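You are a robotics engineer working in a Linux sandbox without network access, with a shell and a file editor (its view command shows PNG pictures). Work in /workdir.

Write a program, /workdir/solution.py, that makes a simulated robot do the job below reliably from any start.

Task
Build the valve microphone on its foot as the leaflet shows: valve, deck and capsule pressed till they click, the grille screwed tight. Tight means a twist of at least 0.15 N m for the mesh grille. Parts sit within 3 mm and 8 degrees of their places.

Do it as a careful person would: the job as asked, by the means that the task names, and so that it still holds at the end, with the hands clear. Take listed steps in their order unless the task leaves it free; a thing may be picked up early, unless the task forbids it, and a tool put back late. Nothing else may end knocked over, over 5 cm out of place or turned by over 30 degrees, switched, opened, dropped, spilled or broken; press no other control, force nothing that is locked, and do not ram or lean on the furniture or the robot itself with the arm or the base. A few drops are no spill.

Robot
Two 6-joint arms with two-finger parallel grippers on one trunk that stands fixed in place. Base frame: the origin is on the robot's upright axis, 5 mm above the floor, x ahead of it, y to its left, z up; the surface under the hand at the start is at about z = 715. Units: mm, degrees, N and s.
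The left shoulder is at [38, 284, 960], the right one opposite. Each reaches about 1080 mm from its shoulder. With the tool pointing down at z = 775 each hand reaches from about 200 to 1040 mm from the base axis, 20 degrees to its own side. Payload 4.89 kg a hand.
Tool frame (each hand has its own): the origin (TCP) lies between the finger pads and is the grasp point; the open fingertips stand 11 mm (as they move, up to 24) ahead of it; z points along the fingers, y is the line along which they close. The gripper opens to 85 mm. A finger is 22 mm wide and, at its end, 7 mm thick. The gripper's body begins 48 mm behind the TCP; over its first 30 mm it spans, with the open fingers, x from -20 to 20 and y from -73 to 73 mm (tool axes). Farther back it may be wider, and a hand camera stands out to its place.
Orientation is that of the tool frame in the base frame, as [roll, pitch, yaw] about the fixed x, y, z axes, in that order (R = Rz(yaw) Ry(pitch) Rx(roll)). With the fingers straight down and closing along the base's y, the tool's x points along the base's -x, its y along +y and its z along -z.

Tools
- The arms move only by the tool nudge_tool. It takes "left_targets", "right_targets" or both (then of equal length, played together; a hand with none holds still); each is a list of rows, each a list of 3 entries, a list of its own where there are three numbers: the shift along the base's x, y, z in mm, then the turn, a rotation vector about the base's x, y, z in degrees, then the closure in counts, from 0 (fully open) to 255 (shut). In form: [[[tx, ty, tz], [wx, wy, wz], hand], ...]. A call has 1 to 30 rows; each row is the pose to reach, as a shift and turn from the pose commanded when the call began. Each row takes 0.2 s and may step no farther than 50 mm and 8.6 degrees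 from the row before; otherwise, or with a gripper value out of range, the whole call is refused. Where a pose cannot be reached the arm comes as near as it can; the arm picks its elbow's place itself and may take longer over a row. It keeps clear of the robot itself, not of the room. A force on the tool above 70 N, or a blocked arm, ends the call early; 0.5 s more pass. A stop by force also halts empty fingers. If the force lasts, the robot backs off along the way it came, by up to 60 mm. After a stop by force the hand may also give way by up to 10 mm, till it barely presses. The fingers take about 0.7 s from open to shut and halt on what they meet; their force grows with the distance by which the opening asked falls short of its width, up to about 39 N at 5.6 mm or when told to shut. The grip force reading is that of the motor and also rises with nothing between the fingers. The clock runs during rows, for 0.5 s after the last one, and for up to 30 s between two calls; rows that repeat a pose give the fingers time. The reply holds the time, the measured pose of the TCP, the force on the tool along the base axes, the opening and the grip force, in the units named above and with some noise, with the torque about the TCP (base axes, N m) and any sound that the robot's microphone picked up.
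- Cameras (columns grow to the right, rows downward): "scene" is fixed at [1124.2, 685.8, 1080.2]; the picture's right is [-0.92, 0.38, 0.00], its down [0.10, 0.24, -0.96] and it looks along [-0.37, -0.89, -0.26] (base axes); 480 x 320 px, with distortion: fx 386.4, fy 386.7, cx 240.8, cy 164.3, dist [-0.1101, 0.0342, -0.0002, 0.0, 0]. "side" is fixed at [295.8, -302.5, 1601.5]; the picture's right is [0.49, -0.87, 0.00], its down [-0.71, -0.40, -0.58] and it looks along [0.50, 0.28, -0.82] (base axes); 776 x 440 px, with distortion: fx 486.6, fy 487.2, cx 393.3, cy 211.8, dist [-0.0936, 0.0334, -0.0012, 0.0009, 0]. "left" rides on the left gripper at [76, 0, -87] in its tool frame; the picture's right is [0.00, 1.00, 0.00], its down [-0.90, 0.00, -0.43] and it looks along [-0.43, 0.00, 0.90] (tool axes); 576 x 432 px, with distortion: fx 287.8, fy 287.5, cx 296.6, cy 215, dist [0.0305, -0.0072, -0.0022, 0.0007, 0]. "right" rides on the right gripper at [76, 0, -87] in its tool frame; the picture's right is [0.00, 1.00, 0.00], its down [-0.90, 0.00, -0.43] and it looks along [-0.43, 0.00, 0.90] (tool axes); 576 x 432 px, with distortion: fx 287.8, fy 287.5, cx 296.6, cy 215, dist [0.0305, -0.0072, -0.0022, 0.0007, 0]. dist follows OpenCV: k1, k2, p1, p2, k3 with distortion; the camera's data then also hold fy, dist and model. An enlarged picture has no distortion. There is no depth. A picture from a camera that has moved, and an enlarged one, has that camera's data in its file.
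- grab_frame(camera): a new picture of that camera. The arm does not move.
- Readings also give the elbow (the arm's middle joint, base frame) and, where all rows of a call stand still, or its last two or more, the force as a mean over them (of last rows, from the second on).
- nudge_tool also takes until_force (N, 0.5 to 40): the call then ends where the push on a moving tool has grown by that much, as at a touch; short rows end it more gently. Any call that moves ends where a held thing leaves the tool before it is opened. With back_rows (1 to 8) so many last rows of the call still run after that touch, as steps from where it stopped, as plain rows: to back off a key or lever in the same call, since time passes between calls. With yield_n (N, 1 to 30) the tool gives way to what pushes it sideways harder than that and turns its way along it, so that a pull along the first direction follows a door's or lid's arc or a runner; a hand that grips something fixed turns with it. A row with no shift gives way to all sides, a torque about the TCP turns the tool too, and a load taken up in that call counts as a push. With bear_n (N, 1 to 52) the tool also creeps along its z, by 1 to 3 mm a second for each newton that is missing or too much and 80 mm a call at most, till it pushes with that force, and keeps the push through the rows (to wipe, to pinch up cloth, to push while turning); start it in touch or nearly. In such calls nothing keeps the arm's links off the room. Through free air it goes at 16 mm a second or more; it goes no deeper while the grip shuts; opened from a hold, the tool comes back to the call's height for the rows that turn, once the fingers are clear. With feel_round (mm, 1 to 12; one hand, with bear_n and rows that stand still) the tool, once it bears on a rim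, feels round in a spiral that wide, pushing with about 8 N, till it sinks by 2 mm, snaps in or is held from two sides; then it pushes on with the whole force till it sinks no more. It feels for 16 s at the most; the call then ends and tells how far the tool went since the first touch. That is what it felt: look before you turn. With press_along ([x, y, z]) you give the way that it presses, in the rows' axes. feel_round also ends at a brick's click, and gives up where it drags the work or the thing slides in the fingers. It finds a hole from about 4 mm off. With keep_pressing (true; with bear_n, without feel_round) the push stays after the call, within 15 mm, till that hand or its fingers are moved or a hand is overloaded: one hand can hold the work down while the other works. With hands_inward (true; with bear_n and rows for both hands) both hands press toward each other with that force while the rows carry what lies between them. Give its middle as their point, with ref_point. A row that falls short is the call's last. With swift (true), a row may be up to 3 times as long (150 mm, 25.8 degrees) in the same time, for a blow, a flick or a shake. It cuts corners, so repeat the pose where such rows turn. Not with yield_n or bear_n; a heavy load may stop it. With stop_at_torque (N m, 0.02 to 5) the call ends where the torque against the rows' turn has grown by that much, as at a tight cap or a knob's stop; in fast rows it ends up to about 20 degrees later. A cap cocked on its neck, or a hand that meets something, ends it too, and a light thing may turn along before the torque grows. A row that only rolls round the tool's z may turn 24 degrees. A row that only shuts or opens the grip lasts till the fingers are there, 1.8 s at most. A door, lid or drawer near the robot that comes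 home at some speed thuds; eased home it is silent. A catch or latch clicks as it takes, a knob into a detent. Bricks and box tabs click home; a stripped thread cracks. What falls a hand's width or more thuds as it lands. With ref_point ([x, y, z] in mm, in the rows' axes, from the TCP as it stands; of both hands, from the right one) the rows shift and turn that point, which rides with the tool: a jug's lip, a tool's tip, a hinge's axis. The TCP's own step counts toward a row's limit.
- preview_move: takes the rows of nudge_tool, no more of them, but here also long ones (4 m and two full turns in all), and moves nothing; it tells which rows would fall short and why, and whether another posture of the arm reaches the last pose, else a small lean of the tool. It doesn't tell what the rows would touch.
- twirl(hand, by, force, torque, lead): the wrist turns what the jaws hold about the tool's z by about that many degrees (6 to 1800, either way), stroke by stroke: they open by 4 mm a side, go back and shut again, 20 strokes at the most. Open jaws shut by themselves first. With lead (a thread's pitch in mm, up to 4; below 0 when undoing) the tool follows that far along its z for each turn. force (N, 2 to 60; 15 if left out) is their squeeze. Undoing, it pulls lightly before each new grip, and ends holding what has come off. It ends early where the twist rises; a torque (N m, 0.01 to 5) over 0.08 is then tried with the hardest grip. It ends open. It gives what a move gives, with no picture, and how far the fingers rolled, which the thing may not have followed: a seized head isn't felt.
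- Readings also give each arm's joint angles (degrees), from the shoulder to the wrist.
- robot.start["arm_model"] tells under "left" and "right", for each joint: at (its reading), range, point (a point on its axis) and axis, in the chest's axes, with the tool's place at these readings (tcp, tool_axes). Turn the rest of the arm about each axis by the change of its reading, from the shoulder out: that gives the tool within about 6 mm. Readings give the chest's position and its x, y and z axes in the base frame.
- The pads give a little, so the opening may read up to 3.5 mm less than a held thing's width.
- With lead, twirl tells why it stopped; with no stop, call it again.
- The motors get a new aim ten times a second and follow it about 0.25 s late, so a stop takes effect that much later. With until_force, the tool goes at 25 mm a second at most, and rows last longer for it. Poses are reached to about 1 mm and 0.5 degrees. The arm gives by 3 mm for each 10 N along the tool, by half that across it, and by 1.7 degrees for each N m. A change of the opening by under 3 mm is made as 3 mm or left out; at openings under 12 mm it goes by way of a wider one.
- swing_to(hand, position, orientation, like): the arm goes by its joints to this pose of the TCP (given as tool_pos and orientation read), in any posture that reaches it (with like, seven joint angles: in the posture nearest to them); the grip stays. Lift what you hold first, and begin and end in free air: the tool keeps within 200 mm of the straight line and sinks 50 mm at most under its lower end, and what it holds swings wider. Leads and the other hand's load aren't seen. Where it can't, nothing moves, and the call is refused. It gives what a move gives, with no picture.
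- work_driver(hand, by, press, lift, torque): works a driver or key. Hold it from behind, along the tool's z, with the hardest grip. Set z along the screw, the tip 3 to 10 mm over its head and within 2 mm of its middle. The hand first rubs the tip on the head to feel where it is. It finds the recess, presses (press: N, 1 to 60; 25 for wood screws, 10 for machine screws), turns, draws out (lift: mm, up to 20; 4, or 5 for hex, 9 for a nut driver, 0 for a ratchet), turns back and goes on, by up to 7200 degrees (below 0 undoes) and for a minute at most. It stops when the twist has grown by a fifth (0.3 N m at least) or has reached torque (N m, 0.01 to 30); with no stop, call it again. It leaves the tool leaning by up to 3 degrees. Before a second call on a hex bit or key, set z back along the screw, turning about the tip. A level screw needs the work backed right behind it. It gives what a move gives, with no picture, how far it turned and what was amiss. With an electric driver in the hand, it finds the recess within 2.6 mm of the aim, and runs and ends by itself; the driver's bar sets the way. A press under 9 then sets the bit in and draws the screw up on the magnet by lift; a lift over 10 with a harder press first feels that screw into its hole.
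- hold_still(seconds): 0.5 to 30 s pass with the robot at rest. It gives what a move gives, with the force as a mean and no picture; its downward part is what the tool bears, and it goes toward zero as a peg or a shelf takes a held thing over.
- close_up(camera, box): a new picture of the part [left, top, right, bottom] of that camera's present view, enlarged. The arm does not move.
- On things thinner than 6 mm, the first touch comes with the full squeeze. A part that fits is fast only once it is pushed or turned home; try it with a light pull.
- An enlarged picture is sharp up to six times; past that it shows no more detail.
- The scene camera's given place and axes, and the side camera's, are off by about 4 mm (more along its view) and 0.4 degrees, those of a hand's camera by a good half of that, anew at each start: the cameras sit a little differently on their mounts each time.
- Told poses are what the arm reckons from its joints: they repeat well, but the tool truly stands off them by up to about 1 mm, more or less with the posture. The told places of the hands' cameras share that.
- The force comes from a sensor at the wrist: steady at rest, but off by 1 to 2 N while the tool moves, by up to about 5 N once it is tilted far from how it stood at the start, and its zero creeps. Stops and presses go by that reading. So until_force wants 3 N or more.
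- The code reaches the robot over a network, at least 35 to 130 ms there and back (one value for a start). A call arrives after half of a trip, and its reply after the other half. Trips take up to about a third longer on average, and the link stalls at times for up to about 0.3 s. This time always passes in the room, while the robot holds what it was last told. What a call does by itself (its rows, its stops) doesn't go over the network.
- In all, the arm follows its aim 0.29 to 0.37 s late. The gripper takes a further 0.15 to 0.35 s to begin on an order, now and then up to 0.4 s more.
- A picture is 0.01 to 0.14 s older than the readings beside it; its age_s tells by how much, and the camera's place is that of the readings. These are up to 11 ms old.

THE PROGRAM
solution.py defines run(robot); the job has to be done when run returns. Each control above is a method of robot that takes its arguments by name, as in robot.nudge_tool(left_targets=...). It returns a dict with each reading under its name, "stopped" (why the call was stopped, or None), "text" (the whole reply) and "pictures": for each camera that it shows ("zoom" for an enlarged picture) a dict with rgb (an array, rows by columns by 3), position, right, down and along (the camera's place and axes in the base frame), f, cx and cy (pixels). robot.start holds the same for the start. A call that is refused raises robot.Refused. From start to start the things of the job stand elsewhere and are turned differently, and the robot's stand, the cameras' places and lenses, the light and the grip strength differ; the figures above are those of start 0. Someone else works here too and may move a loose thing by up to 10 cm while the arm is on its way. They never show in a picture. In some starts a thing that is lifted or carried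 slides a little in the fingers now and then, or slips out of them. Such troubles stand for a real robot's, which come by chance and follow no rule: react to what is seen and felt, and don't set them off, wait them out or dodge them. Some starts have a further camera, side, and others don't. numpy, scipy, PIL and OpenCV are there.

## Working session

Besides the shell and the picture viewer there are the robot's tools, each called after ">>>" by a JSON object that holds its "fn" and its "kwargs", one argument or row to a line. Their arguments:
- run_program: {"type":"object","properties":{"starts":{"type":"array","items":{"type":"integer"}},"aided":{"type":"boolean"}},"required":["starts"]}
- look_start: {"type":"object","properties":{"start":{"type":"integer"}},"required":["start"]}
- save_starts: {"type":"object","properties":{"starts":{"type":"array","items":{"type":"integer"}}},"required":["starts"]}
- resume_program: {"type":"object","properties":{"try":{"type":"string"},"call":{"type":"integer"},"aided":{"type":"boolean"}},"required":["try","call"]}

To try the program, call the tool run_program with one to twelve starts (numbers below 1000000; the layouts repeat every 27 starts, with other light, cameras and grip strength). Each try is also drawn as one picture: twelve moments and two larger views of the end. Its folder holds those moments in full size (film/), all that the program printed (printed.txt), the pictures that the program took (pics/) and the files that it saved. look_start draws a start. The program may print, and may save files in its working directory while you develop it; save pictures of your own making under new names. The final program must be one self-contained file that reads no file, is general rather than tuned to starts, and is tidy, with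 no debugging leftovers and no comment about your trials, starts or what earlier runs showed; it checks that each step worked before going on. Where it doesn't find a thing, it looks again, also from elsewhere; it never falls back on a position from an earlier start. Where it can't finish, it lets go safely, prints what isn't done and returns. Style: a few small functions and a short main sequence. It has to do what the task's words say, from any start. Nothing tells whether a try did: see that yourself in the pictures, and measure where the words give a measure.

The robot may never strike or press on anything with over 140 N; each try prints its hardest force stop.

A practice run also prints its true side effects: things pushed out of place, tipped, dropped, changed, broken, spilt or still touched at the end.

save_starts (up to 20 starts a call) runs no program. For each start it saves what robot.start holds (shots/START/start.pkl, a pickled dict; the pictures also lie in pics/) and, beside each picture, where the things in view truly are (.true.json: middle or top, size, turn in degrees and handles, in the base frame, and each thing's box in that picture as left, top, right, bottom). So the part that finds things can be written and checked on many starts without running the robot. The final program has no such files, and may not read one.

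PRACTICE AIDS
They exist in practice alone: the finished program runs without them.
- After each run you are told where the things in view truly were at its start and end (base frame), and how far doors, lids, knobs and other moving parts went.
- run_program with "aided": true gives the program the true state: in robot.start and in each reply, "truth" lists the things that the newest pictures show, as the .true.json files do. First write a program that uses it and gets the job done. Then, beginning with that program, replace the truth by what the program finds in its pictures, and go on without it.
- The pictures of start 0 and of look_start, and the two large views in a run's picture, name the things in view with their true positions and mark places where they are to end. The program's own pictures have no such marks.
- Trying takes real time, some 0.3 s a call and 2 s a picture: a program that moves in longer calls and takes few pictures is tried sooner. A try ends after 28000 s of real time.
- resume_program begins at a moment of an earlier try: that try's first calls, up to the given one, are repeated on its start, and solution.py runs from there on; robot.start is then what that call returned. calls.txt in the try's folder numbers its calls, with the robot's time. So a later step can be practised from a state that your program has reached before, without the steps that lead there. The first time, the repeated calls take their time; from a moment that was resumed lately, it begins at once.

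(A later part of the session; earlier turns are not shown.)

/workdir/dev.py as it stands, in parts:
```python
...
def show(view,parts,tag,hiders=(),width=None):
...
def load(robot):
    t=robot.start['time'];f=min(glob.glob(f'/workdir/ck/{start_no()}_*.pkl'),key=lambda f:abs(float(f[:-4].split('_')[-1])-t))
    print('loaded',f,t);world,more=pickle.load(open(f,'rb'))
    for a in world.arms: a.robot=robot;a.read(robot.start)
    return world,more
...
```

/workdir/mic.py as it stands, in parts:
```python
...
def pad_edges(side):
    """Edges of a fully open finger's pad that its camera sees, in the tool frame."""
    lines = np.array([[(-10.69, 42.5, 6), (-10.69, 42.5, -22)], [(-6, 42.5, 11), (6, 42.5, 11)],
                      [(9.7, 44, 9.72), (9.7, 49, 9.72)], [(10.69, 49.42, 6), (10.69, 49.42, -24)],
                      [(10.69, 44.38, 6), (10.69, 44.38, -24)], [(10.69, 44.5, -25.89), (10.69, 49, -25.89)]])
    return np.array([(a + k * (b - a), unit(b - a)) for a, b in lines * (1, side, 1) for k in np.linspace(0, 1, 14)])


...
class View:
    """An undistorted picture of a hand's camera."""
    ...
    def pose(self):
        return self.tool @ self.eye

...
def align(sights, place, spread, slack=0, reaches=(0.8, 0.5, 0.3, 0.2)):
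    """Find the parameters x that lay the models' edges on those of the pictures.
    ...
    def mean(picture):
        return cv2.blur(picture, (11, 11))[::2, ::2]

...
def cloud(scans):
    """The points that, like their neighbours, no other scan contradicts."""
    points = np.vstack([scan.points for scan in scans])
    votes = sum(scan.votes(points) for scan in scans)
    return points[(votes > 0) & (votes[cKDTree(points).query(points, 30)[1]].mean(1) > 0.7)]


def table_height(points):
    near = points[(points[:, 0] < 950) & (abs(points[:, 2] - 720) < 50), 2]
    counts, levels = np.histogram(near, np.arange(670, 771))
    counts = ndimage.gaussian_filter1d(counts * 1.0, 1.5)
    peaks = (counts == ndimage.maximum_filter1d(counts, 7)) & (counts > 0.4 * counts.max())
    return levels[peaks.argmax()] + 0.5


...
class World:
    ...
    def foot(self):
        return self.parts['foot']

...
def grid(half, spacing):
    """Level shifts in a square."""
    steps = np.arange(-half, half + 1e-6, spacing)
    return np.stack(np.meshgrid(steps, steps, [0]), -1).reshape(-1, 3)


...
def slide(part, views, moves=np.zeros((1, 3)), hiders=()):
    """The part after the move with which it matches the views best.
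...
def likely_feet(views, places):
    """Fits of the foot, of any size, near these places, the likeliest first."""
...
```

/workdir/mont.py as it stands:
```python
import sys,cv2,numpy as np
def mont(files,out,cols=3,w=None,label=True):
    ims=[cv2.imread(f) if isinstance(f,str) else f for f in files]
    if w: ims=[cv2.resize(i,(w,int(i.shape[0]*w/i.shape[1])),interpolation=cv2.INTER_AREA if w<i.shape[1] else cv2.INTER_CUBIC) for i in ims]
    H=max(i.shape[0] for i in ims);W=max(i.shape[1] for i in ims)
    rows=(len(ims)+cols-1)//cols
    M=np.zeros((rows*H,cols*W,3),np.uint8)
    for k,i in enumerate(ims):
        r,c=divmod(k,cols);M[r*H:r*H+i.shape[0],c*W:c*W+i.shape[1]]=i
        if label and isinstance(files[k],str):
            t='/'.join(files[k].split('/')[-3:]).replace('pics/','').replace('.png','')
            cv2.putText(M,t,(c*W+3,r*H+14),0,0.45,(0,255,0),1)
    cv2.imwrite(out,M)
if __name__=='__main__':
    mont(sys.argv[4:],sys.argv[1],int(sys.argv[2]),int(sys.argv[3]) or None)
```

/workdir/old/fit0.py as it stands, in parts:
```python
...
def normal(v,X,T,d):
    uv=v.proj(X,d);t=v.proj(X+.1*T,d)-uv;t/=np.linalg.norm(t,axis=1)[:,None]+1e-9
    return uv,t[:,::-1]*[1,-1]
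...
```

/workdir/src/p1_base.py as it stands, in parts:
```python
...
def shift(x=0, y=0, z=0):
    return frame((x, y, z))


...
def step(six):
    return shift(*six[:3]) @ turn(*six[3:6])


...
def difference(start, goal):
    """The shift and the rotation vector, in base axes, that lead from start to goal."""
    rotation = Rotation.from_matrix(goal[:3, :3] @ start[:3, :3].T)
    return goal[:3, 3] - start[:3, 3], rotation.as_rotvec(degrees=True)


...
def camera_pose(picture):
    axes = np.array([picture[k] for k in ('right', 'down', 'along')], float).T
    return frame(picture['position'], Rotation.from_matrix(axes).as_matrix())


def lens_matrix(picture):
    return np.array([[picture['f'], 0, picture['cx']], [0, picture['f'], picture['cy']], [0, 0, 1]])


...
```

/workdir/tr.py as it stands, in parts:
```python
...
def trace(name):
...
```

```bash
cd /workdir && cat src/p5_plan.py; cat tr.py stub.py ed.py lg.sh mk.py
```

```text
# ---------------------------------------------------------------- keeping clear

LINK_RADII = (56, 61, 44, 46, 46, 46)
BOARD_THICKNESS = 12


def robot_balls(side, joints, width, load=None):
    """Centres and radii of the balls that make up an arm, with the points of a load in its tool frame."""
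    poses, links = chain(side, joints)
    hand = hand_balls(round(width))
    if load is not None:
        hand = np.vstack([hand, np.c_[load, np.zeros(len(load))]])
    centres, radii = [apply(poses, hand[:, :3])], [hand[:, 3]]
    for ends, radius, count in zip(links, LINK_RADII, (12, 4, 15, 6, 5, 5)):
        centres.append(np.linspace(*ends, count, axis=-2))
        radii.append(np.full(count, radius))
    return np.concatenate(centres, -2), np.concatenate(radii)


class World:
    """What is known of the bench: its height, the board, the parts and whatever else stands there."""

    def __init__(self, arms):
        self.arms, self.parts, self.scans, self.mishaps = arms, {}, [], []
        self.table, self.board, self.clutter, self.margin = 850, None, None, 0
        self.builder = self.size = self.ground = None

    @property
    def foot(self):
        return self.parts['foot']

    @property
    def to_do(self):
        return list(SEATS)[len(self.foot.built) if self.parts else 0:]

    def partner(self, arm):
        return self.arms[arm is self.arms[0]]

    def others(self, part):
        """The other parts, beginning with the foot."""
        return [other for other in self.parts.values() if other.name != part.name]

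    def beyond_board(self, points):
        pose, half = self.board
        return norm(np.maximum(abs(apply(inv(pose), points)[..., :2]) - half, 0), axis=-1)

    def level(self, points):
        """The height of the table or the board under the points."""
        return self.table + BOARD_THICKNESS * (self.beyond_board(points) == 0)

    def floor(self, points):
        """Distance from the table top and the board."""
        height = points[..., 2] - self.table
        if self.board is None:
            return height
        beyond, above = self.beyond_board(points), height - BOARD_THICKNESS
        return np.minimum(height, np.where(above > 0, np.hypot(beyond, above), np.where(beyond > 0, beyond, above)))

    def clearance(self, arm, joints, width=None, ignore=()):
        """The least distance from the arm and its load, at these joint angles, to anything else.

        With a width it is the room for close work with that opening: the load is left out, and
        distances count the more, the better the thing's place is known.
        """
        reachable, close = ~np.isnan(joints).any(-1), width is not None
        load = apply(arm.held, arm.part.rim) if arm.part and not close else None
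        centres, radii = robot_balls(arm.side, joints[reachable], width if close else arm.width, load)
        exact, rough = (np.where(radii < 4, 5, 2), 0.4) if close else (np.ones(len(radii)), 1)
        gaps = (self.floor(centres) - radii) * exact
        if self.clutter:
            gaps = np.minimum(gaps, (self.clutter.distance(centres) - radii - self.margin) * rough - close)
        for part in self.parts.values():
            if part.name not in ignore and part is not arm.part:
                near = np.nonzero(norm(centres - part.middle, axis=-1) < part.reach + radii + 30)
                gap = (part.distance(centres[near]) - radii[near[1]]) * (exact[near[1]] if part.name == 'foot' else 1)
                gaps[near] = np.minimum(gaps[near], gap)
        for other in self.arms:
            if other is not arm and other.name not in ignore:
                large = radii > 20
                theirs, sizes = robot_balls(other.side, other.joints, 85)
                gap = norm(centres[:, large, None] - theirs[sizes > 10], axis=-1) - sizes[sizes > 10] - 40
                gaps[:, large] = np.minimum(gaps[:, large], gap.min(-1) - radii[large])
        result = np.full(reachable.shape, -99.0)
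        result[reachable] = gaps.min(-1)
        return result


def joint_line(start, goal):
    return np.linspace(start, goal, int(abs(goal - start) @ (1, 1, 0.7, 0.4, 0.4, 0.2) / 2) + 2)


def detour(arm, pose, k, random):
    """The k-th try at a pose by which to leave or reach this one: above it, anywhere round it, or drawn in."""
    if k <= 5:
        return shift(z=40 * k) @ pose
    out = (pose[:3, 3] - arm_base(arm.side)) * (1, 1, 0)
    move = random.normal(size=3) * 12 * (k % 10) if k % 3 else unit(out) * random.uniform(260, 450) - out
    return shift(*move + UP * random.uniform(0, 200)) @ pose


def route(world, arm, goal):
    """Joint angles along a clear way to the goal pose: straight, or over things, or by a detour."""
    start, end = arm.joints, joints_for(arm.side, goal, leeway=4)
    if np.isnan(end).any():
        raise NoWay('a pose is out of reach')
    margins = world.clearance(arm, np.array([start, end])) - 1
    random = np.random.default_rng(0)
    for k in range(300):
        detours = [detour(arm, pose, k, random) for pose in (arm.pose, goal)]
        corners = [start, *(q for q in joints_for(arm.side, np.array(detours)) if k and not np.isnan(q).any()), end]
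        way = np.vstack([joint_line(a, b) for a, b in zip(corners, corners[1:])])
        gained = 1.3 * np.arange(len(way))
        wanted = np.minimum(20 - k / 22, np.minimum(margins[0] + gained, margins[1] + gained[::-1]))
        if all((world.clearance(arm, way[::n]) > wanted[::n]).all() for n in (7, 1)):
            return way
    raise NoWay('no clear way for the %s arm' % arm.name)


def travel(world, arm, goal):
    """Take the tool to the goal through free air; if it meets something, go back and allow more room."""
    way = route(world, arm, goal)
    fine = chain(arm.side, np.vstack([np.linspace(a, b, 4)[1:] for a, b in zip(way, way[1:])]))[0]
    rows = [arm.pose]
    for pose, following in zip(fine, fine[1:]):
        move, rotation = difference(rows[-1], following)
        if norm(move) > 42 or norm(rotation) > 8:
            rows.append(pose)
    reply = arm.follow(rows[1:] + [goal, goal])
    if re.search('blocked|force', reply['stopped'] or ''):
        reached = np.argmin([norm(np.concatenate(difference(row, arm.pose))) for row in rows])
        arm.follow(rows[max(reached - 1, 0)::-1])
        world.margin += 10
    unhindered(reply)


def visit(world, arm, poses):
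    """Go to each of the poses to which there is a way."""
    for pose in poses:
        with contextlib.suppress(NoWay):
            travel(world, arm, pose)
            yield pose


def viewpoints(world, arm, point, distances, count, pitches=(-12, 0, 12), leans=(0, 12, 24, 36), room=35):
    """Tool poses from which the hand's camera sees the point, from sides that differ as much as they can."""
    sideways = unit(np.cross(point - arm_base(arm.side), UP))
    fan = [turn(z=angle)[:3, :3] @ sideways * lean for lean in leans for angle in (0, 50, -50)[:3 if lean > 20 else 1]]
    axes = (np.array([turn(*lean) for lean in fan])[:, None, None]
            @ np.array([turn(z=yaw) for yaw in range(-135, 136, 15)])[:, None]
            @ np.array([turn(y=-pitch) @ DOWN for pitch in pitches])).reshape(-1, 4, 4)
    sight = arm.eye[:3, :3] @ unit(np.array([0, -0.2, 1]))
    poses = np.vstack([shift(*point) @ axes @ shift(*-arm.eye[:3, 3] - d * sight) for d in distances])
    ways = poses[:, :3, :3] @ sight
    usable = (ways[:, 2] < -0.8) | (min(pitches) > 45)
    usable[usable] = world.clearance(arm, joints_for(arm.side, poses[usable])) > room
    poses, ways, chosen = poses[usable], ways[usable], []
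    marks = np.c_[ways, 0.25 * poses[:, :3, 0]]
    gaps = 1 - norm(ways - ways.sum(0) / max(len(ways), 1), axis=1)
    for _ in range(min(count, len(poses))):
        distance = norm(marks - marks[gaps.argmax()], axis=1)
        chosen.append(poses[gaps.argmax()])
        gaps = distance if len(chosen) == 1 else np.minimum(gaps, distance)
    return chosen
"development runner: traces mic.py, saves overlays and checkpoints"
import sys,time,traceback,os
os.environ['OPENBLAS_NUM_THREADS']='1'
from dev import *
cv2.setNumThreads(1)
S=dict(t=0,n=0,d=0,t0=time.time());LOG=None
def log(*a):
    global LOG
    LOG=LOG or open('log.txt','w');print('%4d %6.1f'%(S['n'],S['t']),' '*S['d'],*a,file=LOG,flush=True)
class Proxy:
    def __init__(s,r): s.r=r;s.start=r.start;s.Refused=r.Refused
    def __getattr__(s,k):
        f=getattr(s.r,k)
        def g(**a):
            S['n']+=1;r=f(**a);S['t']=r.get('time',S['t']);S['last']=r
            heard=re.findall('heard:.*',r['text']);opt={x:y for x,y in a.items() if x in('bear_n','until_force','feel_round','stop_at_torque')}
            if r['stopped'] or heard or 'bear_n' in a:
                h='left' if 'left_targets' in a else 'right'
                log('>',*heard,h[0],opt,r.get(h+'_tool_pos'),'F',r.get(h+'_contact_force'),'M',r.get(h+'_wrist_torque'),'w',r.get(h+'_width'),(r['stopped'] or '')[:(45 if 'changed by' in (r['stopped'] or '') else 170)])
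            return r
        return g
def brief(x):
    if isinstance(x,(Part,Arm)): return x.name
    if isinstance(x,str): return x
    if isinstance(x,Grip): return 'grip(tilt %d cost %.0f)'%(np.degrees(np.arccos(-x.pose[2,2]*.99999))*np.sign(-x.pose[2,0]+1e-9),x.cost)
    if isinstance(x,(float,bool,np.floating)): return '%.2f'%x
    return ''
def dump(w):
    if isinstance(w,World): pickle.dump(w,open('w%d.pkl'%S['n'],'wb'))
def trace(name):
    f=getattr(mic,name)
    def g(*a,**k):
        log(name,*filter(None,map(brief,a)));S['d']+=1
        if name=='set_down': dump(a[0])
        if os.path.exists('/workdir/STOP') and name==open('/workdir/STOP').read().strip(): raise RuntimeError('stop')
        try:
            r=f(*a,**k)
            if brief(r): log('=',brief(r))
            return r
        except Trouble as e:
            if not hasattr(e,'told'): e.told=1;log('!!',type(e).__name__,e);S['bad']=S.get('bad',0)+1;dump(a[0])
            raise
        finally: S['d']-=1
    setattr(mic,name,g)
_locate=mic.locate
def locate2(part,views,spread,axes=np.eye(3),hiders=(),width=None,**k):
    p0=part.pose;m0=part.middle;r=_locate(part,views,spread,axes,hiders,width,**k);who=sys._getframe(1).f_code.co_name
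    if who not in('likeliest','likely_feet'):
        for v in views[-2:]: show(v,[part],f'{who}_{part.name} {r:.2f}',hiders,width)
        log('fit#%d'%N[0],who,part.name,len(views),'%.2f'%r,(part.middle-m0)@axes,difference(p0,part.pose)[1]@axes,'sw %.2f'%part.swell)
    return r
mic.locate=locate2
def checkpoint(world,tag):
    robot=world.arms[0].robot;r=robot.hold_still(seconds=.5);os.makedirs('/workdir/ck',exist_ok=True)
    pickle.dump((world,S['n']),open(f'/workdir/ck/{start_no()}_{r["time"]}.pkl','wb'))
    log('CHECKPOINT',tag,'real %.0f'%(time.time()-S['t0']));S.setdefault('ck',[]).append(f"{tag[:4]}@{S['n']}")
def run(robot):
    for n in 'map_bench find_foot find_parts examine pick set_down show_underside lower insert check_seat press screw fetch let_go seek_foot empty_hands move_foot'.split():
        if hasattr(mic,n): trace(n)
    if robot.start['time']>1: robot.start['pictures']=pickle.load(open('/workdir/shots/1/start.pkl','rb'))['pictures']
    robot=Proxy(robot);survey0,build0=mic.survey,mic.build_in
    def survey(world):
        if robot.start['time']<1: survey0(world);log(world.builder.name,world.size,{k:p.middle.round().tolist() for k,p in world.parts.items()});return
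        t=robot.start['time'];f=min(glob.glob(f'/workdir/ck/{start_no()}_*.pkl'),key=lambda f:abs(float(f[:-4].split('_')[-1])-t))
        w,S['n']=pickle.load(open(f,'rb'));world.__dict__.update(w.__dict__)
        for a in world.arms: a.robot=robot;a.__dict__.setdefault('opening',85);a.__dict__.setdefault('clicks_owed',0);a.read(robot.start)
    def build_in(world,name):
        if name in world.foot.built: return
        if os.path.exists('/workdir/CK') and S.get('name')!=name: checkpoint(world,name)
        if S.get('name')!=name: S['bad']=0
        if S['bad']>3: raise RuntimeError('too many mishaps')
        S['name']=name
        log('=====',name);S['world']=world;return build0(world,name)
    mic.survey,mic.build_in=survey,build_in
    try: mic.run(robot)
    except Exception as e: log(traceback.format_exc());print('EXC',repr(e))
    w=S.get('world');print('built',w and len(w.foot.built),'t',S['t'],'real %.0f'%(time.time()-S['t0']),*S.get('ck',[])[-2:])
import sys;sys.path.insert(0,'/workdir')
from tr import run
def sub(f,a,b):
    f='/workdir/src/'+[x for x in __import__('os').listdir('/workdir/src') if x.startswith(f)][0] if len(f)<4 else f
    s=open(f).read();assert s.count(a)==1,(f,s.count(a),a);open(f,'w').write(s.replace(a,b))
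def put(f,name,text):
    "replace a top-level def or class by text"
    import re
    f='/workdir/src/'+[x for x in __import__('os').listdir('/workdir/src') if x.startswith(f)][0]
    s=open(f).read();m=re.search(r'^(def|class) %s\b.*?(?=\n\n\n|\Z)'%name,s,re.S|re.M);assert m,name
    rest=s[m.end():]
    open(f,'w').write((s[:m.start()]+text.strip('\n')+(rest or '\n')) if text else s[:m.start()]+rest[3:] if rest else s[:m.start()-2])
#!/bin/bash
# compact log: lg.sh run from to
awk -v a=${2:-0} -v b=${3:-99999} '$1>=a && $1<=b' runs/$1/log.txt | grep -v -E 'plan_grasp|let_go|fetch' | sed -E "s/ +/ /g; s/stopped in row ([0-9]+) \((left|right) hand\):/r\1/; s/the force on th.*//; s/'//g; s/until_force/uf/; s/\[ /[/g; s/ \]/]/g; s/, /,/g" | cut -c1-${W:-170}
import glob,sys
src=''.join(open(f).read() for f in sorted(glob.glob('/workdir/src/p*.py')))
open('/workdir/mic.py','w').write(src)
if 'final' in sys.argv: open('/workdir/solution.py','w').write(src)
print(src.count('\n'),'lines')
```

```bash
cd /workdir && mkdir -p bak/c10 && cp src/*.py bak/c10/ && W=130 ./lg.sh 051_start12 0 260 | head -30; ls runs/051_start12 | head -30; ls runs/051_start12/pics | head -50 | tr '\n' ' '; cat dev.py; cat src/p4_stereo.py
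```

```text
 6 2.6 map_bench
 64 64.1 find_foot
 75 100.0 fit#2 find_foot foot 4 0.11 [-8.9 -5.07 6.44] [-0. -0. -2.58] sw -0.00
 85 124.3 fit#4 find_foot foot 4 0.10 [-9.13 -4.98 5.93] [-0. 0. -2.01] sw -0.00
 95 148.9 fit#6 find_foot foot 4 0.10 [-10.53 -4.29 6.77] [-0. 0. -1.75] sw -0.00
 105 175.5 fit#8 find_foot foot 4 0.23 [3.11 10.51 -13.71] [-0.01 0. 3.07] sw -0.00
 115 203.5 fit#10 find_foot foot 4 0.21 [4.06 10.74 -11.06] [-0. 0. 0.06] sw -0.00
 125 231.2 fit#12 find_foot foot 4 0.21 [3.74 10.59 -10.36] [-0. -0. -0.79] sw -0.00
 135 258.8 fit#14 find_foot foot 4 0.21 [2.39 11.98 -11.32] [-0. 0. -2.07] sw 0.00
 145 286.3 fit#16 find_foot foot 4 0.22 [2.37 12.65 -11.41] [0. -0. -3.1] sw -0.00
 145 286.3 !! Trouble the foot was not found
 145 286.3 empty_hands
 153 291.4 map_bench
 211 357.3 find_foot
 221 398.1 fit#18 find_foot foot 4 0.76 [-0.11 0.58 0.39] [0.01 0. 0.98] sw 0.00
 221 398.1 find_parts
calls.txt
dbg
film
film.png
log.txt
pics
printed.txt
solution.py
000_left.json 000_left.png 000_right.json 000_right.png 000_scene.json 000_scene.png 000_side.json 000_side.png 002_zoom.json 002_zoom.png 003_zoom.json 003_zoom.png 005_zoom.json 005_zoom.png 006_zoom.json 006_zoom.png 008_zoom.json 008_zoom.png 011_zoom.json 011_zoom.png 013_zoom.json 013_zoom.png 017_zoom.json 017_zoom.png 019_zoom.json 019_zoom.png 021_zoom.json 021_zoom.png 025_zoom.json 025_zoom.png 027_zoom.json 027_zoom.png 029_zoom.json 029_zoom.png 034_zoom.json 034_zoom.png 036_zoom.json 036_zoom.png 038_zoom.json 038_zoom.png 042_zoom.json 042_zoom.png 044_zoom.json 044_zoom.png 046_zoom.json 046_zoom.png 050_zoom.json 050_zoom.png 052_zoom.json 052_zoom.png import os,re,pickle,glob,json,numpy as np,cv2
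import mic
from mic import *
np.set_printoptions(suppress=True,linewidth=200,precision=2)
def start_no(): return int(re.search(r'start(\d+)',os.getcwd()).group(1))
def short(n): return {'windscreen':'foam'}.get(n.split()[-1],n.split()[-1])
def truth_of(s):
    th={}
    for f in glob.glob(f'/workdir/shots/{s}/pics/*.true.json'):
        for t in json.load(open(f))['things']: th[short(t['name'])]=t
    f=f'/workdir/runs/008_start{s}/out.pkl'
    if os.path.exists(f):
        for k,t in pickle.load(open(f,'rb'))[0].items(): th.setdefault(short(k),t)
    if s in(7,15): th['foot']['centre']=list(th['foot']['centre']);th['foot']['size']=[{7:118,15:112}[s]]
    return th
N=[0]
def show(view,parts,tag,hiders=(),width=None):
    im=(np.sqrt(view.rgb[...,::-1]/255)*255).astype('u1').copy()
    for p in parts:
        e=visible_edges(p,view,hiders,width)
        if len(e)==0: continue
        uv,n=view.trace(inv(view.pose)@p.pose,e)
        for q in uv: cv2.circle(im,tuple(np.round(q*16).astype(int).clip(-9999,99999).tolist()),10,(0,255,0),-1,cv2.LINE_AA,4)
    cv2.putText(im,tag,(3,14),0,.5,(0,255,255),1)
    os.makedirs('dbg',exist_ok=True);N[0]+=1;cv2.imwrite(f'dbg/{N[0]:03d}_{tag.split()[0]}.jpg',im)
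def aim(arm,point,axes,distance):
    "tool pose with these axes whose camera looks at point"
    return frame(point-axes[:3,:3]@(arm.eye[:3,3]+distance*arm.eye[:3,2]),axes[:3,:3])
class Count:
    "robot proxy that knows the time of the last reply"
    def __init__(s,r): s.r=r;s.start=r.start;s.Refused=r.Refused;s.n=0
    def __getattr__(s,k):
        f=getattr(s.r,k)
        def g(**a): s.n+=1;return f(**a)
        return g
def save(robot,world,tag,*more):
    r=robot.hold_still(seconds=.5)
    for a in world.arms: a.robot=None
    os.makedirs('/workdir/ck',exist_ok=True)
    pickle.dump((world,more),open(f'/workdir/ck/{start_no()}_{r["time"]}.pkl','wb'))
    for a in world.arms: a.robot=robot
    print('CHECKPOINT',tag,'call',robot.n,'t',r['time'],flush=True)
def load(robot):
    t=robot.start['time'];f=min(glob.glob(f'/workdir/ck/{start_no()}_*.pkl'),key=lambda f:abs(float(f[:-4].split('_')[-1])-t))
    print('loaded',f,t);world,more=pickle.load(open(f,'rb'))
    for a in world.arms: a.robot=robot;a.read(robot.start)
    return world,more
def _get(v):
    d={k:x for k,x in v.__dict__.items() if k in('rgb','matrix','tool','eye','f','centre','size')};d['rgb']=cv2.imencode('.png',v.rgb)[1];return d
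def _lget(l): return l.args
def _lset(l,a): l.__dict__.update(a) if isinstance(a,dict) else l.__init__(*a)
_linit=Lathe.__init__
def _linit2(l,*a): _linit(l,*a);l.args=a
Lathe.__init__=_linit2;Lathe.__getstate__=_lget;Lathe.__setstate__=_lset
def _set(v,d): v.__dict__.update(d);v.rgb=cv2.imdecode(d['rgb'],1)
View.__getstate__=_get;View.__setstate__=_set
def _cget(c): return {k:x for k,x in c.__dict__.items() if k!='field'}
def _cset(c,d): c.__dict__.update(d);c.field=ndimage.distance_transform_edt(~c.solid,c.CELL).astype('f4')
Clutter.__getstate__=_cget;Clutter.__setstate__=_cset
def _aget(a): return {k:x for k,x in a.__dict__.items() if k!='robot'}
Arm.__getstate__=_aget
def true_foot(T):
    v=T['valve'];return frame(v['centre'][:2]+[v['foot_top_z'][0]])@turn(z=v['yaw'])@shift(105)
def offline(n,k=None):
    w=pickle.load(open(f'/workdir/data/y{n}.pkl','rb'));m=pickle.load(open(f'/workdir/data/m{n}.pkl','rb'));w.margin=0
    for a,q in zip(w.arms,m['joints']): a.part=None;a.pose=chain(a.side,q)[0]
    w.builder=w.arms[m['k'] if k is None else k]
    w.parts={k:Part(k,p.size,p.pose) for k,p in w.parts.items()};redraw(w)
    pose, half = w.board
    w.ground = cv2.convexHull(np.float32([*apply(pose, grid(1, 2) * (*half, 0)), *(part.middle for part in w.parts.values())])[:, :2].copy())
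    for part in w.others(w.foot):
        up=part.pose[2,:3];part.pose=part.pose@turn(z=np.degrees(np.arctan2(up[1], up[0])))
    return w
def blame(w,arm,q,width,ignore):
    c,r=robot_balls(arm.side,q,width);d={'floor':w.floor(c)-r,'clutter':w.clutter.distance(c)-r-6.3}
    for p in w.parts.values():
        if p.name not in ignore: d[p.name]=p.distance(c)-r
    k=min(d,key=lambda k:d[k].min());i=d[k].argmin();return k,round(float(d[k][i]),1),int(r[i]),c[i].round().tolist()
def topmap(w,tag=''):
    h=w.clutter.solid.sum(-1)*10+w.clutter.CORNER[2]-w.table
    im=cv2.applyColorMap((h.clip(0,400)/400*255).astype('u1'),cv2.COLORMAP_JET);im[h<10]=40
    im=cv2.resize(im,None,fx=4,fy=4,interpolation=cv2.INTER_NEAREST)
    px=lambda p:tuple(((np.array(p[:2])-w.clutter.CORNER[:2]+5)*.4).astype(int)[::-1].tolist())
    if w.board: cv2.polylines(im,[np.array([px(p) for p in apply(w.board[0],grid(1,2)[[0,1,3,2]]*(*w.board[1],0))])],True,(200,200,200))
    for p in w.parts.values(): cv2.circle(im,px(p.middle),int(p.radius*.4),(255,255,255))
    im=im[::-1,::-1].copy();H,W=im.shape[:2]
    for p in w.parts.values(): u,v=px(p.middle);cv2.putText(im,p.name[:3],(W-u+6,H-v),0,.35,(0,255,255))
    for y in range(-800,801,200): u,v=px((220,y));cv2.putText(im,str(y),(W-u-10,H-v),0,.35,(255,255,255))
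    for x in range(400,1300,200): u,v=px((x,680));cv2.putText(im,str(x),(W-u,H-v),0,.35,(255,255,255))
    cv2.putText(im,tag,(130,20),0,.7,(255,255,255),2);return im[:,120:-40]


# ---------------------------------------------------------------- depth from three pictures

def texture(view):
    """The picture's fine detail, evened out in contrast."""
    grey = view.tone.mean(2)
    detail = grey - cv2.GaussianBlur(grey, (0, 0), 3)
    return detail / np.sqrt(cv2.GaussianBlur(detail ** 2, (0, 0), 3) + 0.03 ** 2)


def stereo(views):
    """The depth at every second pixel of the first view, where the two others bear it out; else 0."""
    first, nearness = views[0], np.arange(0, 1 / 170, 5e-5)
    own, *others = (texture(view) for view in views)

    def mean(picture):
        return cv2.blur(picture, (11, 11))[::2, ::2]

    def likeness(view, other, near):
        relative = inv(view.pose) @ first.pose
        warp = view.matrix @ (relative[:3, :3] + near * np.outer(relative[:3, 3], UP)) @ inv(first.matrix)
        moved = cv2.warpPerspective(other, warp, first.size.tolist(), flags=cv2.INTER_LINEAR | cv2.WARP_INVERSE_MAP)
        return mean(moved * own) / np.sqrt(mean(moved ** 2) + 0.02)
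    scores = np.array([np.minimum(*(likeness(view, other, near) for view, other in zip(views[1:], others)))
                       for near in nearness]) / np.sqrt(mean(own ** 2) + 0.02)
    best = np.clip(scores.argmax(0), 1, len(nearness) - 2)
    before, peak, after = (np.take_along_axis(scores, best[None] + k, 0)[0] for k in (-1, 0, 1))
    rival = np.where(abs(np.arange(len(nearness))[:, None, None] - best) > 4, scores, 0).max(0)
    sure = (peak > 0.6) & (peak > rival + 0.15) & (best > 8) & (peak >= before) & (peak >= after)
    sure = cv2.filterSpeckles((best * sure).astype(np.int16), 0, 30, 1)[0] > 0
    exact = best + np.clip(0.5 * (before - after) / np.minimum(before - 2 * peak + after, -1e-6), -0.5, 0.5)
    return sure / (nearness[1] * exact)


class Scan:
    """The points in the room that three nearby views show, without those on the arms."""

    def __init__(self, views, arms):
        self.view, self.depth = views[0], stereo(views)
        v, u = np.nonzero(self.depth)
        rays = np.c_[2 * u, 2 * v, np.ones(len(u))] @ inv(self.view.matrix).T
        points, eye = apply(self.view.pose, rays * self.depth[v, u, None]), self.view.pose[:3, 3]
        centres, radii = (np.concatenate(both) for both in zip(*(robot_balls(a.side, a.joints, 85) for a in arms)))
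        large = (norm(centres - eye, axis=1) > 200) & (radii > 10)
        free = ~behind(eye, apply(self.view.pose, rays * 2000), centres[large], radii[large] + 25)
        self.depth[v, u] *= free
        self.points = points[free & ((points > (220, -1000, 600)) & (points < (1350, 1000, 1500))).all(1)]

    def votes(self, points):
        """1 for points that this scan saw too, -1 for those that it looked through."""
        seen = apply(inv(self.view.pose), points)
        pixels = self.view.pixels(seen)
        shown = self.view.shows(pixels) & (seen[:, 2] > 0)
        u, v = (pixels * shown[:, None] / 2).astype(int).T
        depth, tolerance = self.depth[v, u] * shown, 10 + 0.03 * seen[:, 2]
        return (depth > 0) * (1 * (abs(depth - seen[:, 2]) < tolerance) - (depth > seen[:, 2] + 2 * tolerance))


def cloud(scans):
    """The points that, like their neighbours, no other scan contradicts."""
    points = np.vstack([scan.points for scan in scans])
    votes = sum(scan.votes(points) for scan in scans)
    return points[(votes > 0) & (votes[cKDTree(points).query(points, 30)[1]].mean(1) > 0.7)]


def table_height(points):
    near = points[(points[:, 0] < 950) & (abs(points[:, 2] - 720) < 50), 2]
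    counts, levels = np.histogram(near, np.arange(670, 771))
    counts = ndimage.gaussian_filter1d(counts * 1.0, 1.5)
    peaks = (counts == ndimage.maximum_filter1d(counts, 7)) & (counts > 0.4 * counts.max())
    return levels[peaks.argmax()] + 0.5


class Clutter:
    """All that stands on the bench, as solid cells. A tall thing whose top was not seen is taken to go on upward."""
    CELL, CORNER, SHAPE = 10, np.array([200, -1000, 680]), (116, 201, 83)

    def __init__(self, points, table, scans):
        counts = np.zeros(self.SHAPE, 'f4')
        np.add.at(counts, self.cells(points[points[:, 2] > table + 28]), 1)
        solid = (counts > 0) & (ndimage.uniform_filter(counts, 3) * 27 > 11.5)
        groups = ndimage.label(ndimage.maximum_filter(solid, (5, 5, 9)))[0]
        levels = self.CORNER[2] + self.CELL * np.arange(self.SHAPE[2])
        solid &= np.isin(groups, groups[..., levels < table + 100])
        tops = (levels * solid).max(-1)
        high = np.argwhere(tops > table + 110)
        feet = np.c_[self.CORNER[:2] + self.CELL * high, tops[tuple(high.T)]]
        above = (feet[:, None] + UP * np.arange(20, 200, 10)[:, None]).reshape(-1, 3)
        seen_through = sum(scan.votes(above) < 0 for scan in scans).reshape(-1, 18).sum(1) > 2
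        open_ended = tuple(high[~seen_through].T)
        solid[open_ended] |= levels > tops[open_ended][:, None]
        tops[open_ended] = levels[-1]
        self.towers = self.CORNER[:2] + self.CELL * np.argwhere(tops > table + 300)
        bridged = ndimage.minimum_filter1d(ndimage.maximum_filter1d(solid | (levels < table), 31), 23)
        self.solid = bridged & (levels <= tops[..., None])
        self.field = ndimage.distance_transform_edt(~self.solid, self.CELL).astype('f4')

    def cells(self, points):
        cells = np.clip(((points - self.CORNER) / self.CELL + 0.5).astype(int), 0, np.array(self.SHAPE) - 1)
        return tuple(np.moveaxis(cells, -1, 0))

    def distance(self, points):
        return self.field[self.cells(points)] + np.maximum(self.CORNER[0] - points[..., 0], 0)
```

```bash
cd /workdir && ls runs/051_start12/*.pkl ck | grep -E '^12_|pkl' | head -30 | tr '\n' ' '; df -h /workdir | tail -1; du -sh runs ck; cat runs/051_start12/pics/105_zoom.json; grep -n 'left 0\|right 0\|left 1\|right 1' runs/051_start12/log.txt | head -3 | cut -c1-400; sed -n 1,70p runs/051_start12/calls.txt | cut -c1-50 | paste - - - - | cut -c1-200
```

```text
0_163.5.pkl 0_259.2.pkl 0_310.8.pkl 0_382.9.pkl 0_439.9.pkl 0_516.5.pkl 0_576.0.pkl 0_633.6.pkl 0_802.6.pkl 10_1028.0.pkl 10_1094.7.pkl 10_1300.0.pkl 10_153.9.pkl 10_207.0.pkl 10_548.4.pkl 10_620.5.pkl 10_705.9.pkl 10_964.8.pkl 11_187.9.pkl 11_373.8.pkl 11_422.9.pkl 11_485.6.pkl 11_567.6.pkl 11_694.6.pkl 11_749.5.pkl 11_801.5.pkl 11_988.3.pkl 12_1014.1.pkl 12_1221.5.pkl 12_467.0.pkl /dev/vda        252G  8.1G   74G  10% /
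3.0G	runs
1.9G	ck
{"position": [645.2, 198.3, 1088.5], "right": [0.787, -0.5452, 0.2888], "down": [-0.5891, -0.8032, 0.089], "along": [0.1834, -0.2402, -0.9532], "f": 615.5, "cx": 288.4, "cy": 342.7, "age_s": 0.035}18: 271  434.9  left 0.9658818441825684 {'foot': [821.0, 340.0, 805.0], 'ring': [619.0, 400.0, 733.0], 'foam': [830.0, 204.0, 765.0], 'tube': [708.0, 166.0, 781.0], 'card': [760.0, 448.0, 735.0], 'capsule': [1017.0, 378.0, 749.0], 'valve': [897.0, 406.0, 761.0], 'holder': [965.0, 329.0, 745.0], 'grille': [663.0, 235.0, 765.0], 'can': [1015.0, 275.0, 738.0], 'deck': [896.0, 184.0, 743.0]}
1 1.5 s nudge_tool	2 1.6 s close_up	3 1.6 s close_up	4 2.6 s nudge_tool
5 2.7 s close_up	6 2.8 s close_up	7 4.8 s nudge_tool	8 4.8 s close_up
9 6.0 s nudge_tool	10 6.0 s close_up	11 7.1 s nudge_tool	12 7.2 s close_up
13 9.1 s nudge_tool	14 11.0 s nudge_tool	15 11.1 s close_up	16 12.2 s nudge_tool
17 12.2 s close_up	18 13.3 s nudge_tool	19 13.4 s close_up	20 15.3 s nudge_tool
21 17.6 s nudge_tool	22 17.7 s close_up	23 18.8 s nudge_tool	24 19.0 s close_up
25 20.1 s nudge_tool	26 20.1 s close_up	27 22.2 s nudge_tool	28 24.9 s nudge_tool
29 26.8 s nudge_tool	30 26.9 s close_up	31 27.9 s nudge_tool	32 28.0 s close_up
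33 29.1 s nudge_tool	34 29.3 s close_up	35 31.3 s nudge_tool	36 33.1 s nudge_tool
37 33.2 s close_up	38 34.3 s nudge_tool	39 34.4 s close_up	40 35.5 s nudge_tool
41 35.6 s close_up	42 37.4 s nudge_tool	43 39.7 s nudge_tool	44 39.8 s close_up
45 40.9 s nudge_tool	46 40.9 s close_up	47 42.1 s nudge_tool	48 42.2 s close_up
49 44.3 s nudge_tool	50 48.0 s nudge_tool	51 52.0 s nudge_tool	52 52.0 s close_up
53 53.3 s nudge_tool	54 53.4 s close_up	55 54.5 s nudge_tool	56 54.6 s close_up
57 56.7 s nudge_tool	58 59.6 s nudge_tool	59 59.6 s close_up	60 60.7 s nudge_tool
61 60.8 s close_up	62 61.9 s nudge_tool	63 62.0 s close_up	64 64.1 s nudge_tool
65 78.0 s nudge_tool	66 80.7 s nudge_tool	67 85.2 s nudge_tool	68 85.2 s close_up
69 92.0 s nudge_tool	70 94.2 s nudge_tool		ls: cannot access 'runs/051_start12/*.pkl': No such file or directory
```

```bash
cd /workdir && cat > t20.py <<'E'
from dev import *
import time
w,_=pickle.load(open('ck/12_467.0.pkl','rb'))
print(len(w.scans),w.table,w.foot.pose[:3,3],w.size)
sc=w.scans[:len(w.scans)//2]
def V(run,n,arm):
    j=json.load(open(f'runs/{run}/pics/{n:03d}_zoom.json'));rgb=cv2.imread(f'runs/{run}/pics/{n:03d}_zoom.png')[...,::-1].copy()
    return View(rgb,lens_matrix(j),camera_pose(j)@inv(arm.told_eye),arm.eye)
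t=table_height(cloud(sc));print('table',t)
pts=cloud(sc);near = pts[(pts[:, 0] < 950) & (abs(pts[:, 2] - 720) < 50), 2];print(np.histogram(near,np.arange(700,760,2))[0])
views=[s.view for s in sc if s.view.pose[2,2]<-.5]
places = grid(480, 80) + (780, 0, t + 14)
t0=time.time()
for f in likely_feet(views,places[abs(places[:, 0] - 780) < 250]): print(f.pose[:3,3],round(f.size,3),round(f.score,3))
print(time.time()-t0,'true',slide(w.foot,views).score)
ims=[]
for v in views:
    show(v,[w.foot],'scan')
E
python3 t20.py && python3 mont.py v/a.png 2 576 $(ls -t dbg/*scan.jpg | head -4 | sort)
```

```text
16 727.9867299710328 [820.99 339.64 739.99] 0.9658818441825684
table 726.5
[  44   55   70  134  167  260  395  773 1048 1635 2192 3078 4173 4705 4113 2996 2052 1608 1379 1072  955  775  716  645  551  468  412  477  414]
[728.06 180.63 744.88] 1.016 0.304
[728.95 180.82 744.86] 1.005 0.301
[730.05 180.68 745.54] 0.963 0.291
[818.54 332.68 749.69] 0.978 0.267
[817.84 332.79 747.03] 0.953 0.261
[817.84 332.79 747.03] 0.953 0.261
[819.54 331.09 748.94] 0.937 0.242
[819.65 330.67 748.34] 0.93 0.237
8.397184610366821 true 0.2532272558655291
```

View /workdir/v/a.png

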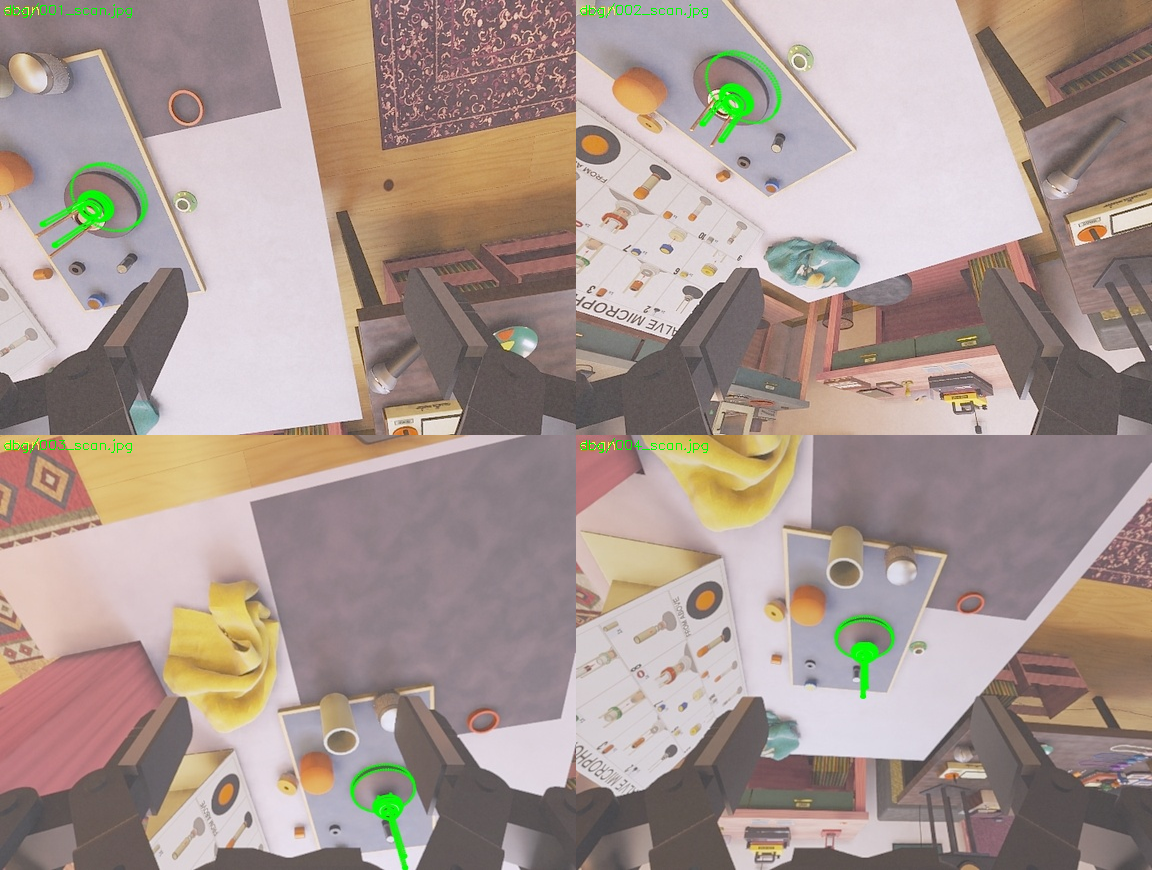

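```bash
cd /workdir && cat > t21.py <<'E'
from dev import *
w,_=pickle.load(open('ck/12_467.0.pkl','rb'))
a=w.arms[0]
def d(e): return np.concatenate(difference(np.eye(4),inv(a.told_eye)@e))
print('final',d(a.eye));print('first',d(w.scans[0].view.eye));print('second',d(w.scans[8].view.eye))
def V(run,n,arm):
    j=json.load(open(f'runs/{run}/pics/{n:03d}_zoom.json'));rgb=cv2.imread(f'runs/{run}/pics/{n:03d}_zoom.png')[...,::-1].copy()
    return View(rgb,lens_matrix(j),camera_pose(j)@inv(arm.told_eye),arm.eye)
ims=[]
for n,s in((2,1),(3,-1)):
    v=V('051_start12',n,a);im=(np.sqrt(v.rgb[...,::-1]/255)*255).astype('u1').copy()
    for e,c in((w.scans[0].view.eye,(0,0,255)),(a.eye,(0,255,0)),(a.told_eye,(255,0,0))):
        for q in v.trace(inv(e),pad_edges(s))[0]: cv2.circle(im,tuple(q.astype(int).tolist()),1,c,-1)
    ims.append(im)
cv2.imwrite('v/a.png',np.hstack(ims))
E
python3 t21.py
```

```text
final [ 0.53 -2.31  6.42  0.06  0.32 -0.1 ]
first [-2.06  1.01  1.8   0.76  0.06 -3.11]
second [ 0.76 -2.35  6.42  0.04  0.22 -0.06]
```

View /workdir/v/a.png

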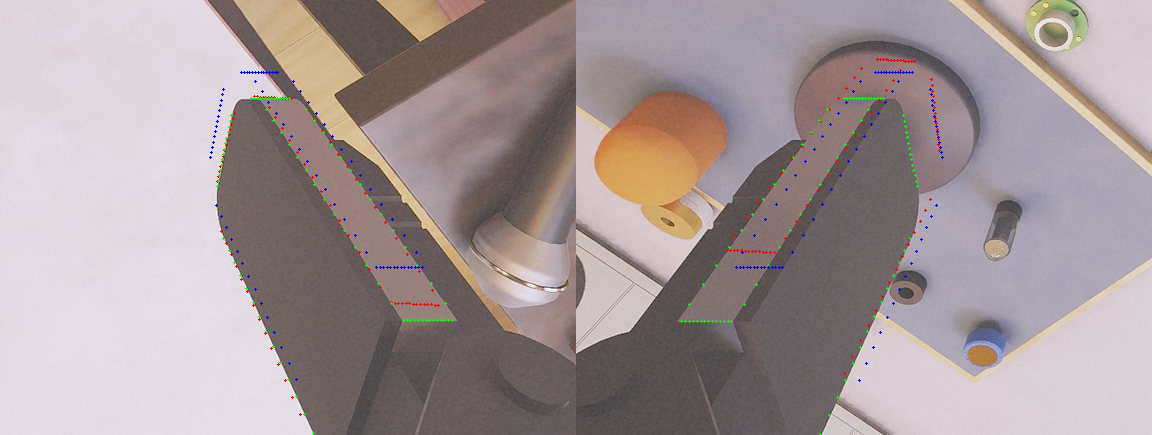

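```bash
cd /workdir && cat > t22.py <<'E'
from dev import *
import time
w,_=pickle.load(open('ck/12_467.0.pkl','rb'))
def V(run,n,arm):
    j=json.load(open(f'{run}/pics/{n:03d}_zoom.json'));rgb=cv2.imread(f'{run}/pics/{n:03d}_zoom.png')[...,::-1].copy()
    return View(rgb,lens_matrix(j),camera_pose(j)@inv(arm.told_eye),arm.eye)
def cal(sights,told,depths):
    fits=[]
    for eye in [told@shift(z=z) for z in depths]:
        x,found=align(sights,lambda x:[inv(eye@step(x))]*2,[2,2,2,.25,.25,.25],8)
        fits.append((found.mean(),eye@step(x)))
    return max(fits,key=lambda f:f[0]),[round(f[0],2) for f in fits]
rng=np.random.default_rng(0)
for run in sorted(glob.glob('runs/048_*')+glob.glob('runs/051_*')):
    for a,ns in zip(w.arms,((2,3),(5,6))):
        try: s=[(V(run,n,a),pad_edges(k)) for n,k in zip(ns,(1,-1))]
        except Exception: continue
        t0=time.time();(sup,eye),al=cal(s,a.told_eye,range(-9,10,3));dt=time.time()-t0
        x=np.concatenate(difference(np.eye(4),inv(a.told_eye)@eye));bad=0
        for k in range(4):
            (s2,e2),_=cal(s,eye@step(rng.normal(size=6)*(3,3,5,.3,.3,.3)),range(-9,10,3));bad+=norm((e2-eye)[:3,3])>1
        print(run[5:],a.name[0],x,np.array(al),bad,'%.1f'%dt)
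E
python3 t22.py
```

```text
048_start0 l [-1.16 -1.33 -6.9  -0.05  0.06 -0.05] [0.96 0.96 0.96 0.96 0.96 0.96 0.96] 0 0.4
048_start0 r [ 0.74  0.26  4.45  0.17 -0.37 -0.  ] [0.78 0.9  0.9  0.9  0.9  0.9  0.9 ] 0 0.4
048_start1 l [ 3.81  1.53  3.35 -0.12 -0.18  0.16] [0.95 0.95 0.95 0.95 0.95 0.95 0.95] 0 0.4
048_start1 r [-1.6  -0.58 -1.62  0.02 -0.13  0.15] [0.91 0.91 0.9  0.91 0.9  0.9  0.77] 0 0.5
048_start11 l [-0.72 -1.48  0.6   0.17 -0.06  0.03] [0.9 0.9 0.9 0.9 0.9 0.9 0.9] 0 0.4
048_start11 r [-2.56 -0.23  1.61  0.23 -0.26  0.28] [0.85 0.89 0.89 0.89 0.89 0.89 0.89] 0 0.4
048_start4 l [ 0.98 -2.87 -4.37  0.11  0.26 -0.04] [0.93 0.93 0.93 0.93 0.93 0.79 0.73] 0 0.4
048_start4 r [-3.27  2.73  5.41 -0.09 -0.17 -0.02] [0.54 0.53 0.89 0.88 0.88 0.88 0.8 ] 0 0.4
048_start6 l [ 1.42 -1.01  1.63  0.28  0.1   0.14] [0.55 0.86 0.86 0.86 0.86 0.86 0.86] 0 0.4
048_start6 r [-3.56 -0.89  0.    0.18 -0.01  0.38] [0.8  0.94 0.94 0.94 0.94 0.94 0.94] 0 0.4
048_start9 l [ 1.01 -1.26 -2.97  0.25 -0.27  0.02] [0.96 0.96 0.96 0.96 0.96 0.96 0.96] 0 0.4
048_start9 r [-3.06 -0.44  1.84 -0.14 -0.11 -0.  ] [0.94 0.94 0.94 0.94 0.94 0.94 0.8 ] 0 0.5
051_start10 l [ 2.24 -1.2  -1.75  0.06 -0.2  -0.16] [0.94 0.94 0.94 0.94 0.94 0.94 0.94] 0 0.4
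051_start10 r [-1.28  1.84 -1.83 -0.02 -0.17  0.33] [0.94 0.94 0.94 0.94 0.94 0.94 0.94] 0 0.4
051_start12 l [ 0.91 -2.27  6.43  0.09  0.16 -0.03] [0.52 0.6  0.43 0.46 0.9  0.9  0.9 ] 0 0.4
051_start12 r [ 0.58  0.02  0.49 -0.14 -0.26  0.19] [0.92 0.92 0.92 0.92 0.92 0.92 0.92] 0 0.5
051_start2 l [ 0.81 -0.39 -0.1   0.07 -0.06 -0.07] [0.95 0.95 0.95 0.95 0.95 0.95 0.95] 0 0.5
051_start2 r [-2.02  2.07 -0.44  0.13  0.13  0.15] [0.97 0.97 0.97 0.97 0.97 0.97 0.97] 0 0.4
051_start3 l [-0.41  0.18 -3.3  -0.03 -0.22  0.06] [0.9  0.9  0.9  0.9  0.9  0.89 0.52] 0 0.4
051_start3 r [-4.06 -1.33  1.56 -0.09  0.24 -0.  ] [0.74 0.89 0.9  0.89 0.9  0.89 0.89] 0 0.4
051_start5 l [ 3.1  -2.62 -0.14  0.09 -0.04 -0.02] [0.93 0.79 0.93 0.93 0.93 0.93 0.93] 0 0.5
051_start5 r [ 1.47  0.94  1.54  0.13 -0.3  -0.03] [0.82 0.81 0.81 0.81 0.81 0.61 0.53] 0 0.4
051_start7 l [ 1.36 -3.52  0.36  0.3  -0.2   0.1 ] [0.94 0.94 0.94 0.94 0.94 0.94 0.94] 0 0.4
051_start7 r [-4.19  0.01  4.85 -0.19 -0.09 -0.08] [0.3  0.93 0.93 0.93 0.93 0.93 0.93] 0 0.4
051_start8 l [ 0.68 -0.56  3.63  0.26 -0.06  0.02] [0.92 0.93 0.93 0.93 0.93 0.93 0.93] 0 0.5
051_start8 r [-0.23  0.83 -3.22 -0.14 -0.04 -0.11] [0.92 0.92 0.92 0.92 0.92 0.92 0.92] 0 0.4
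```

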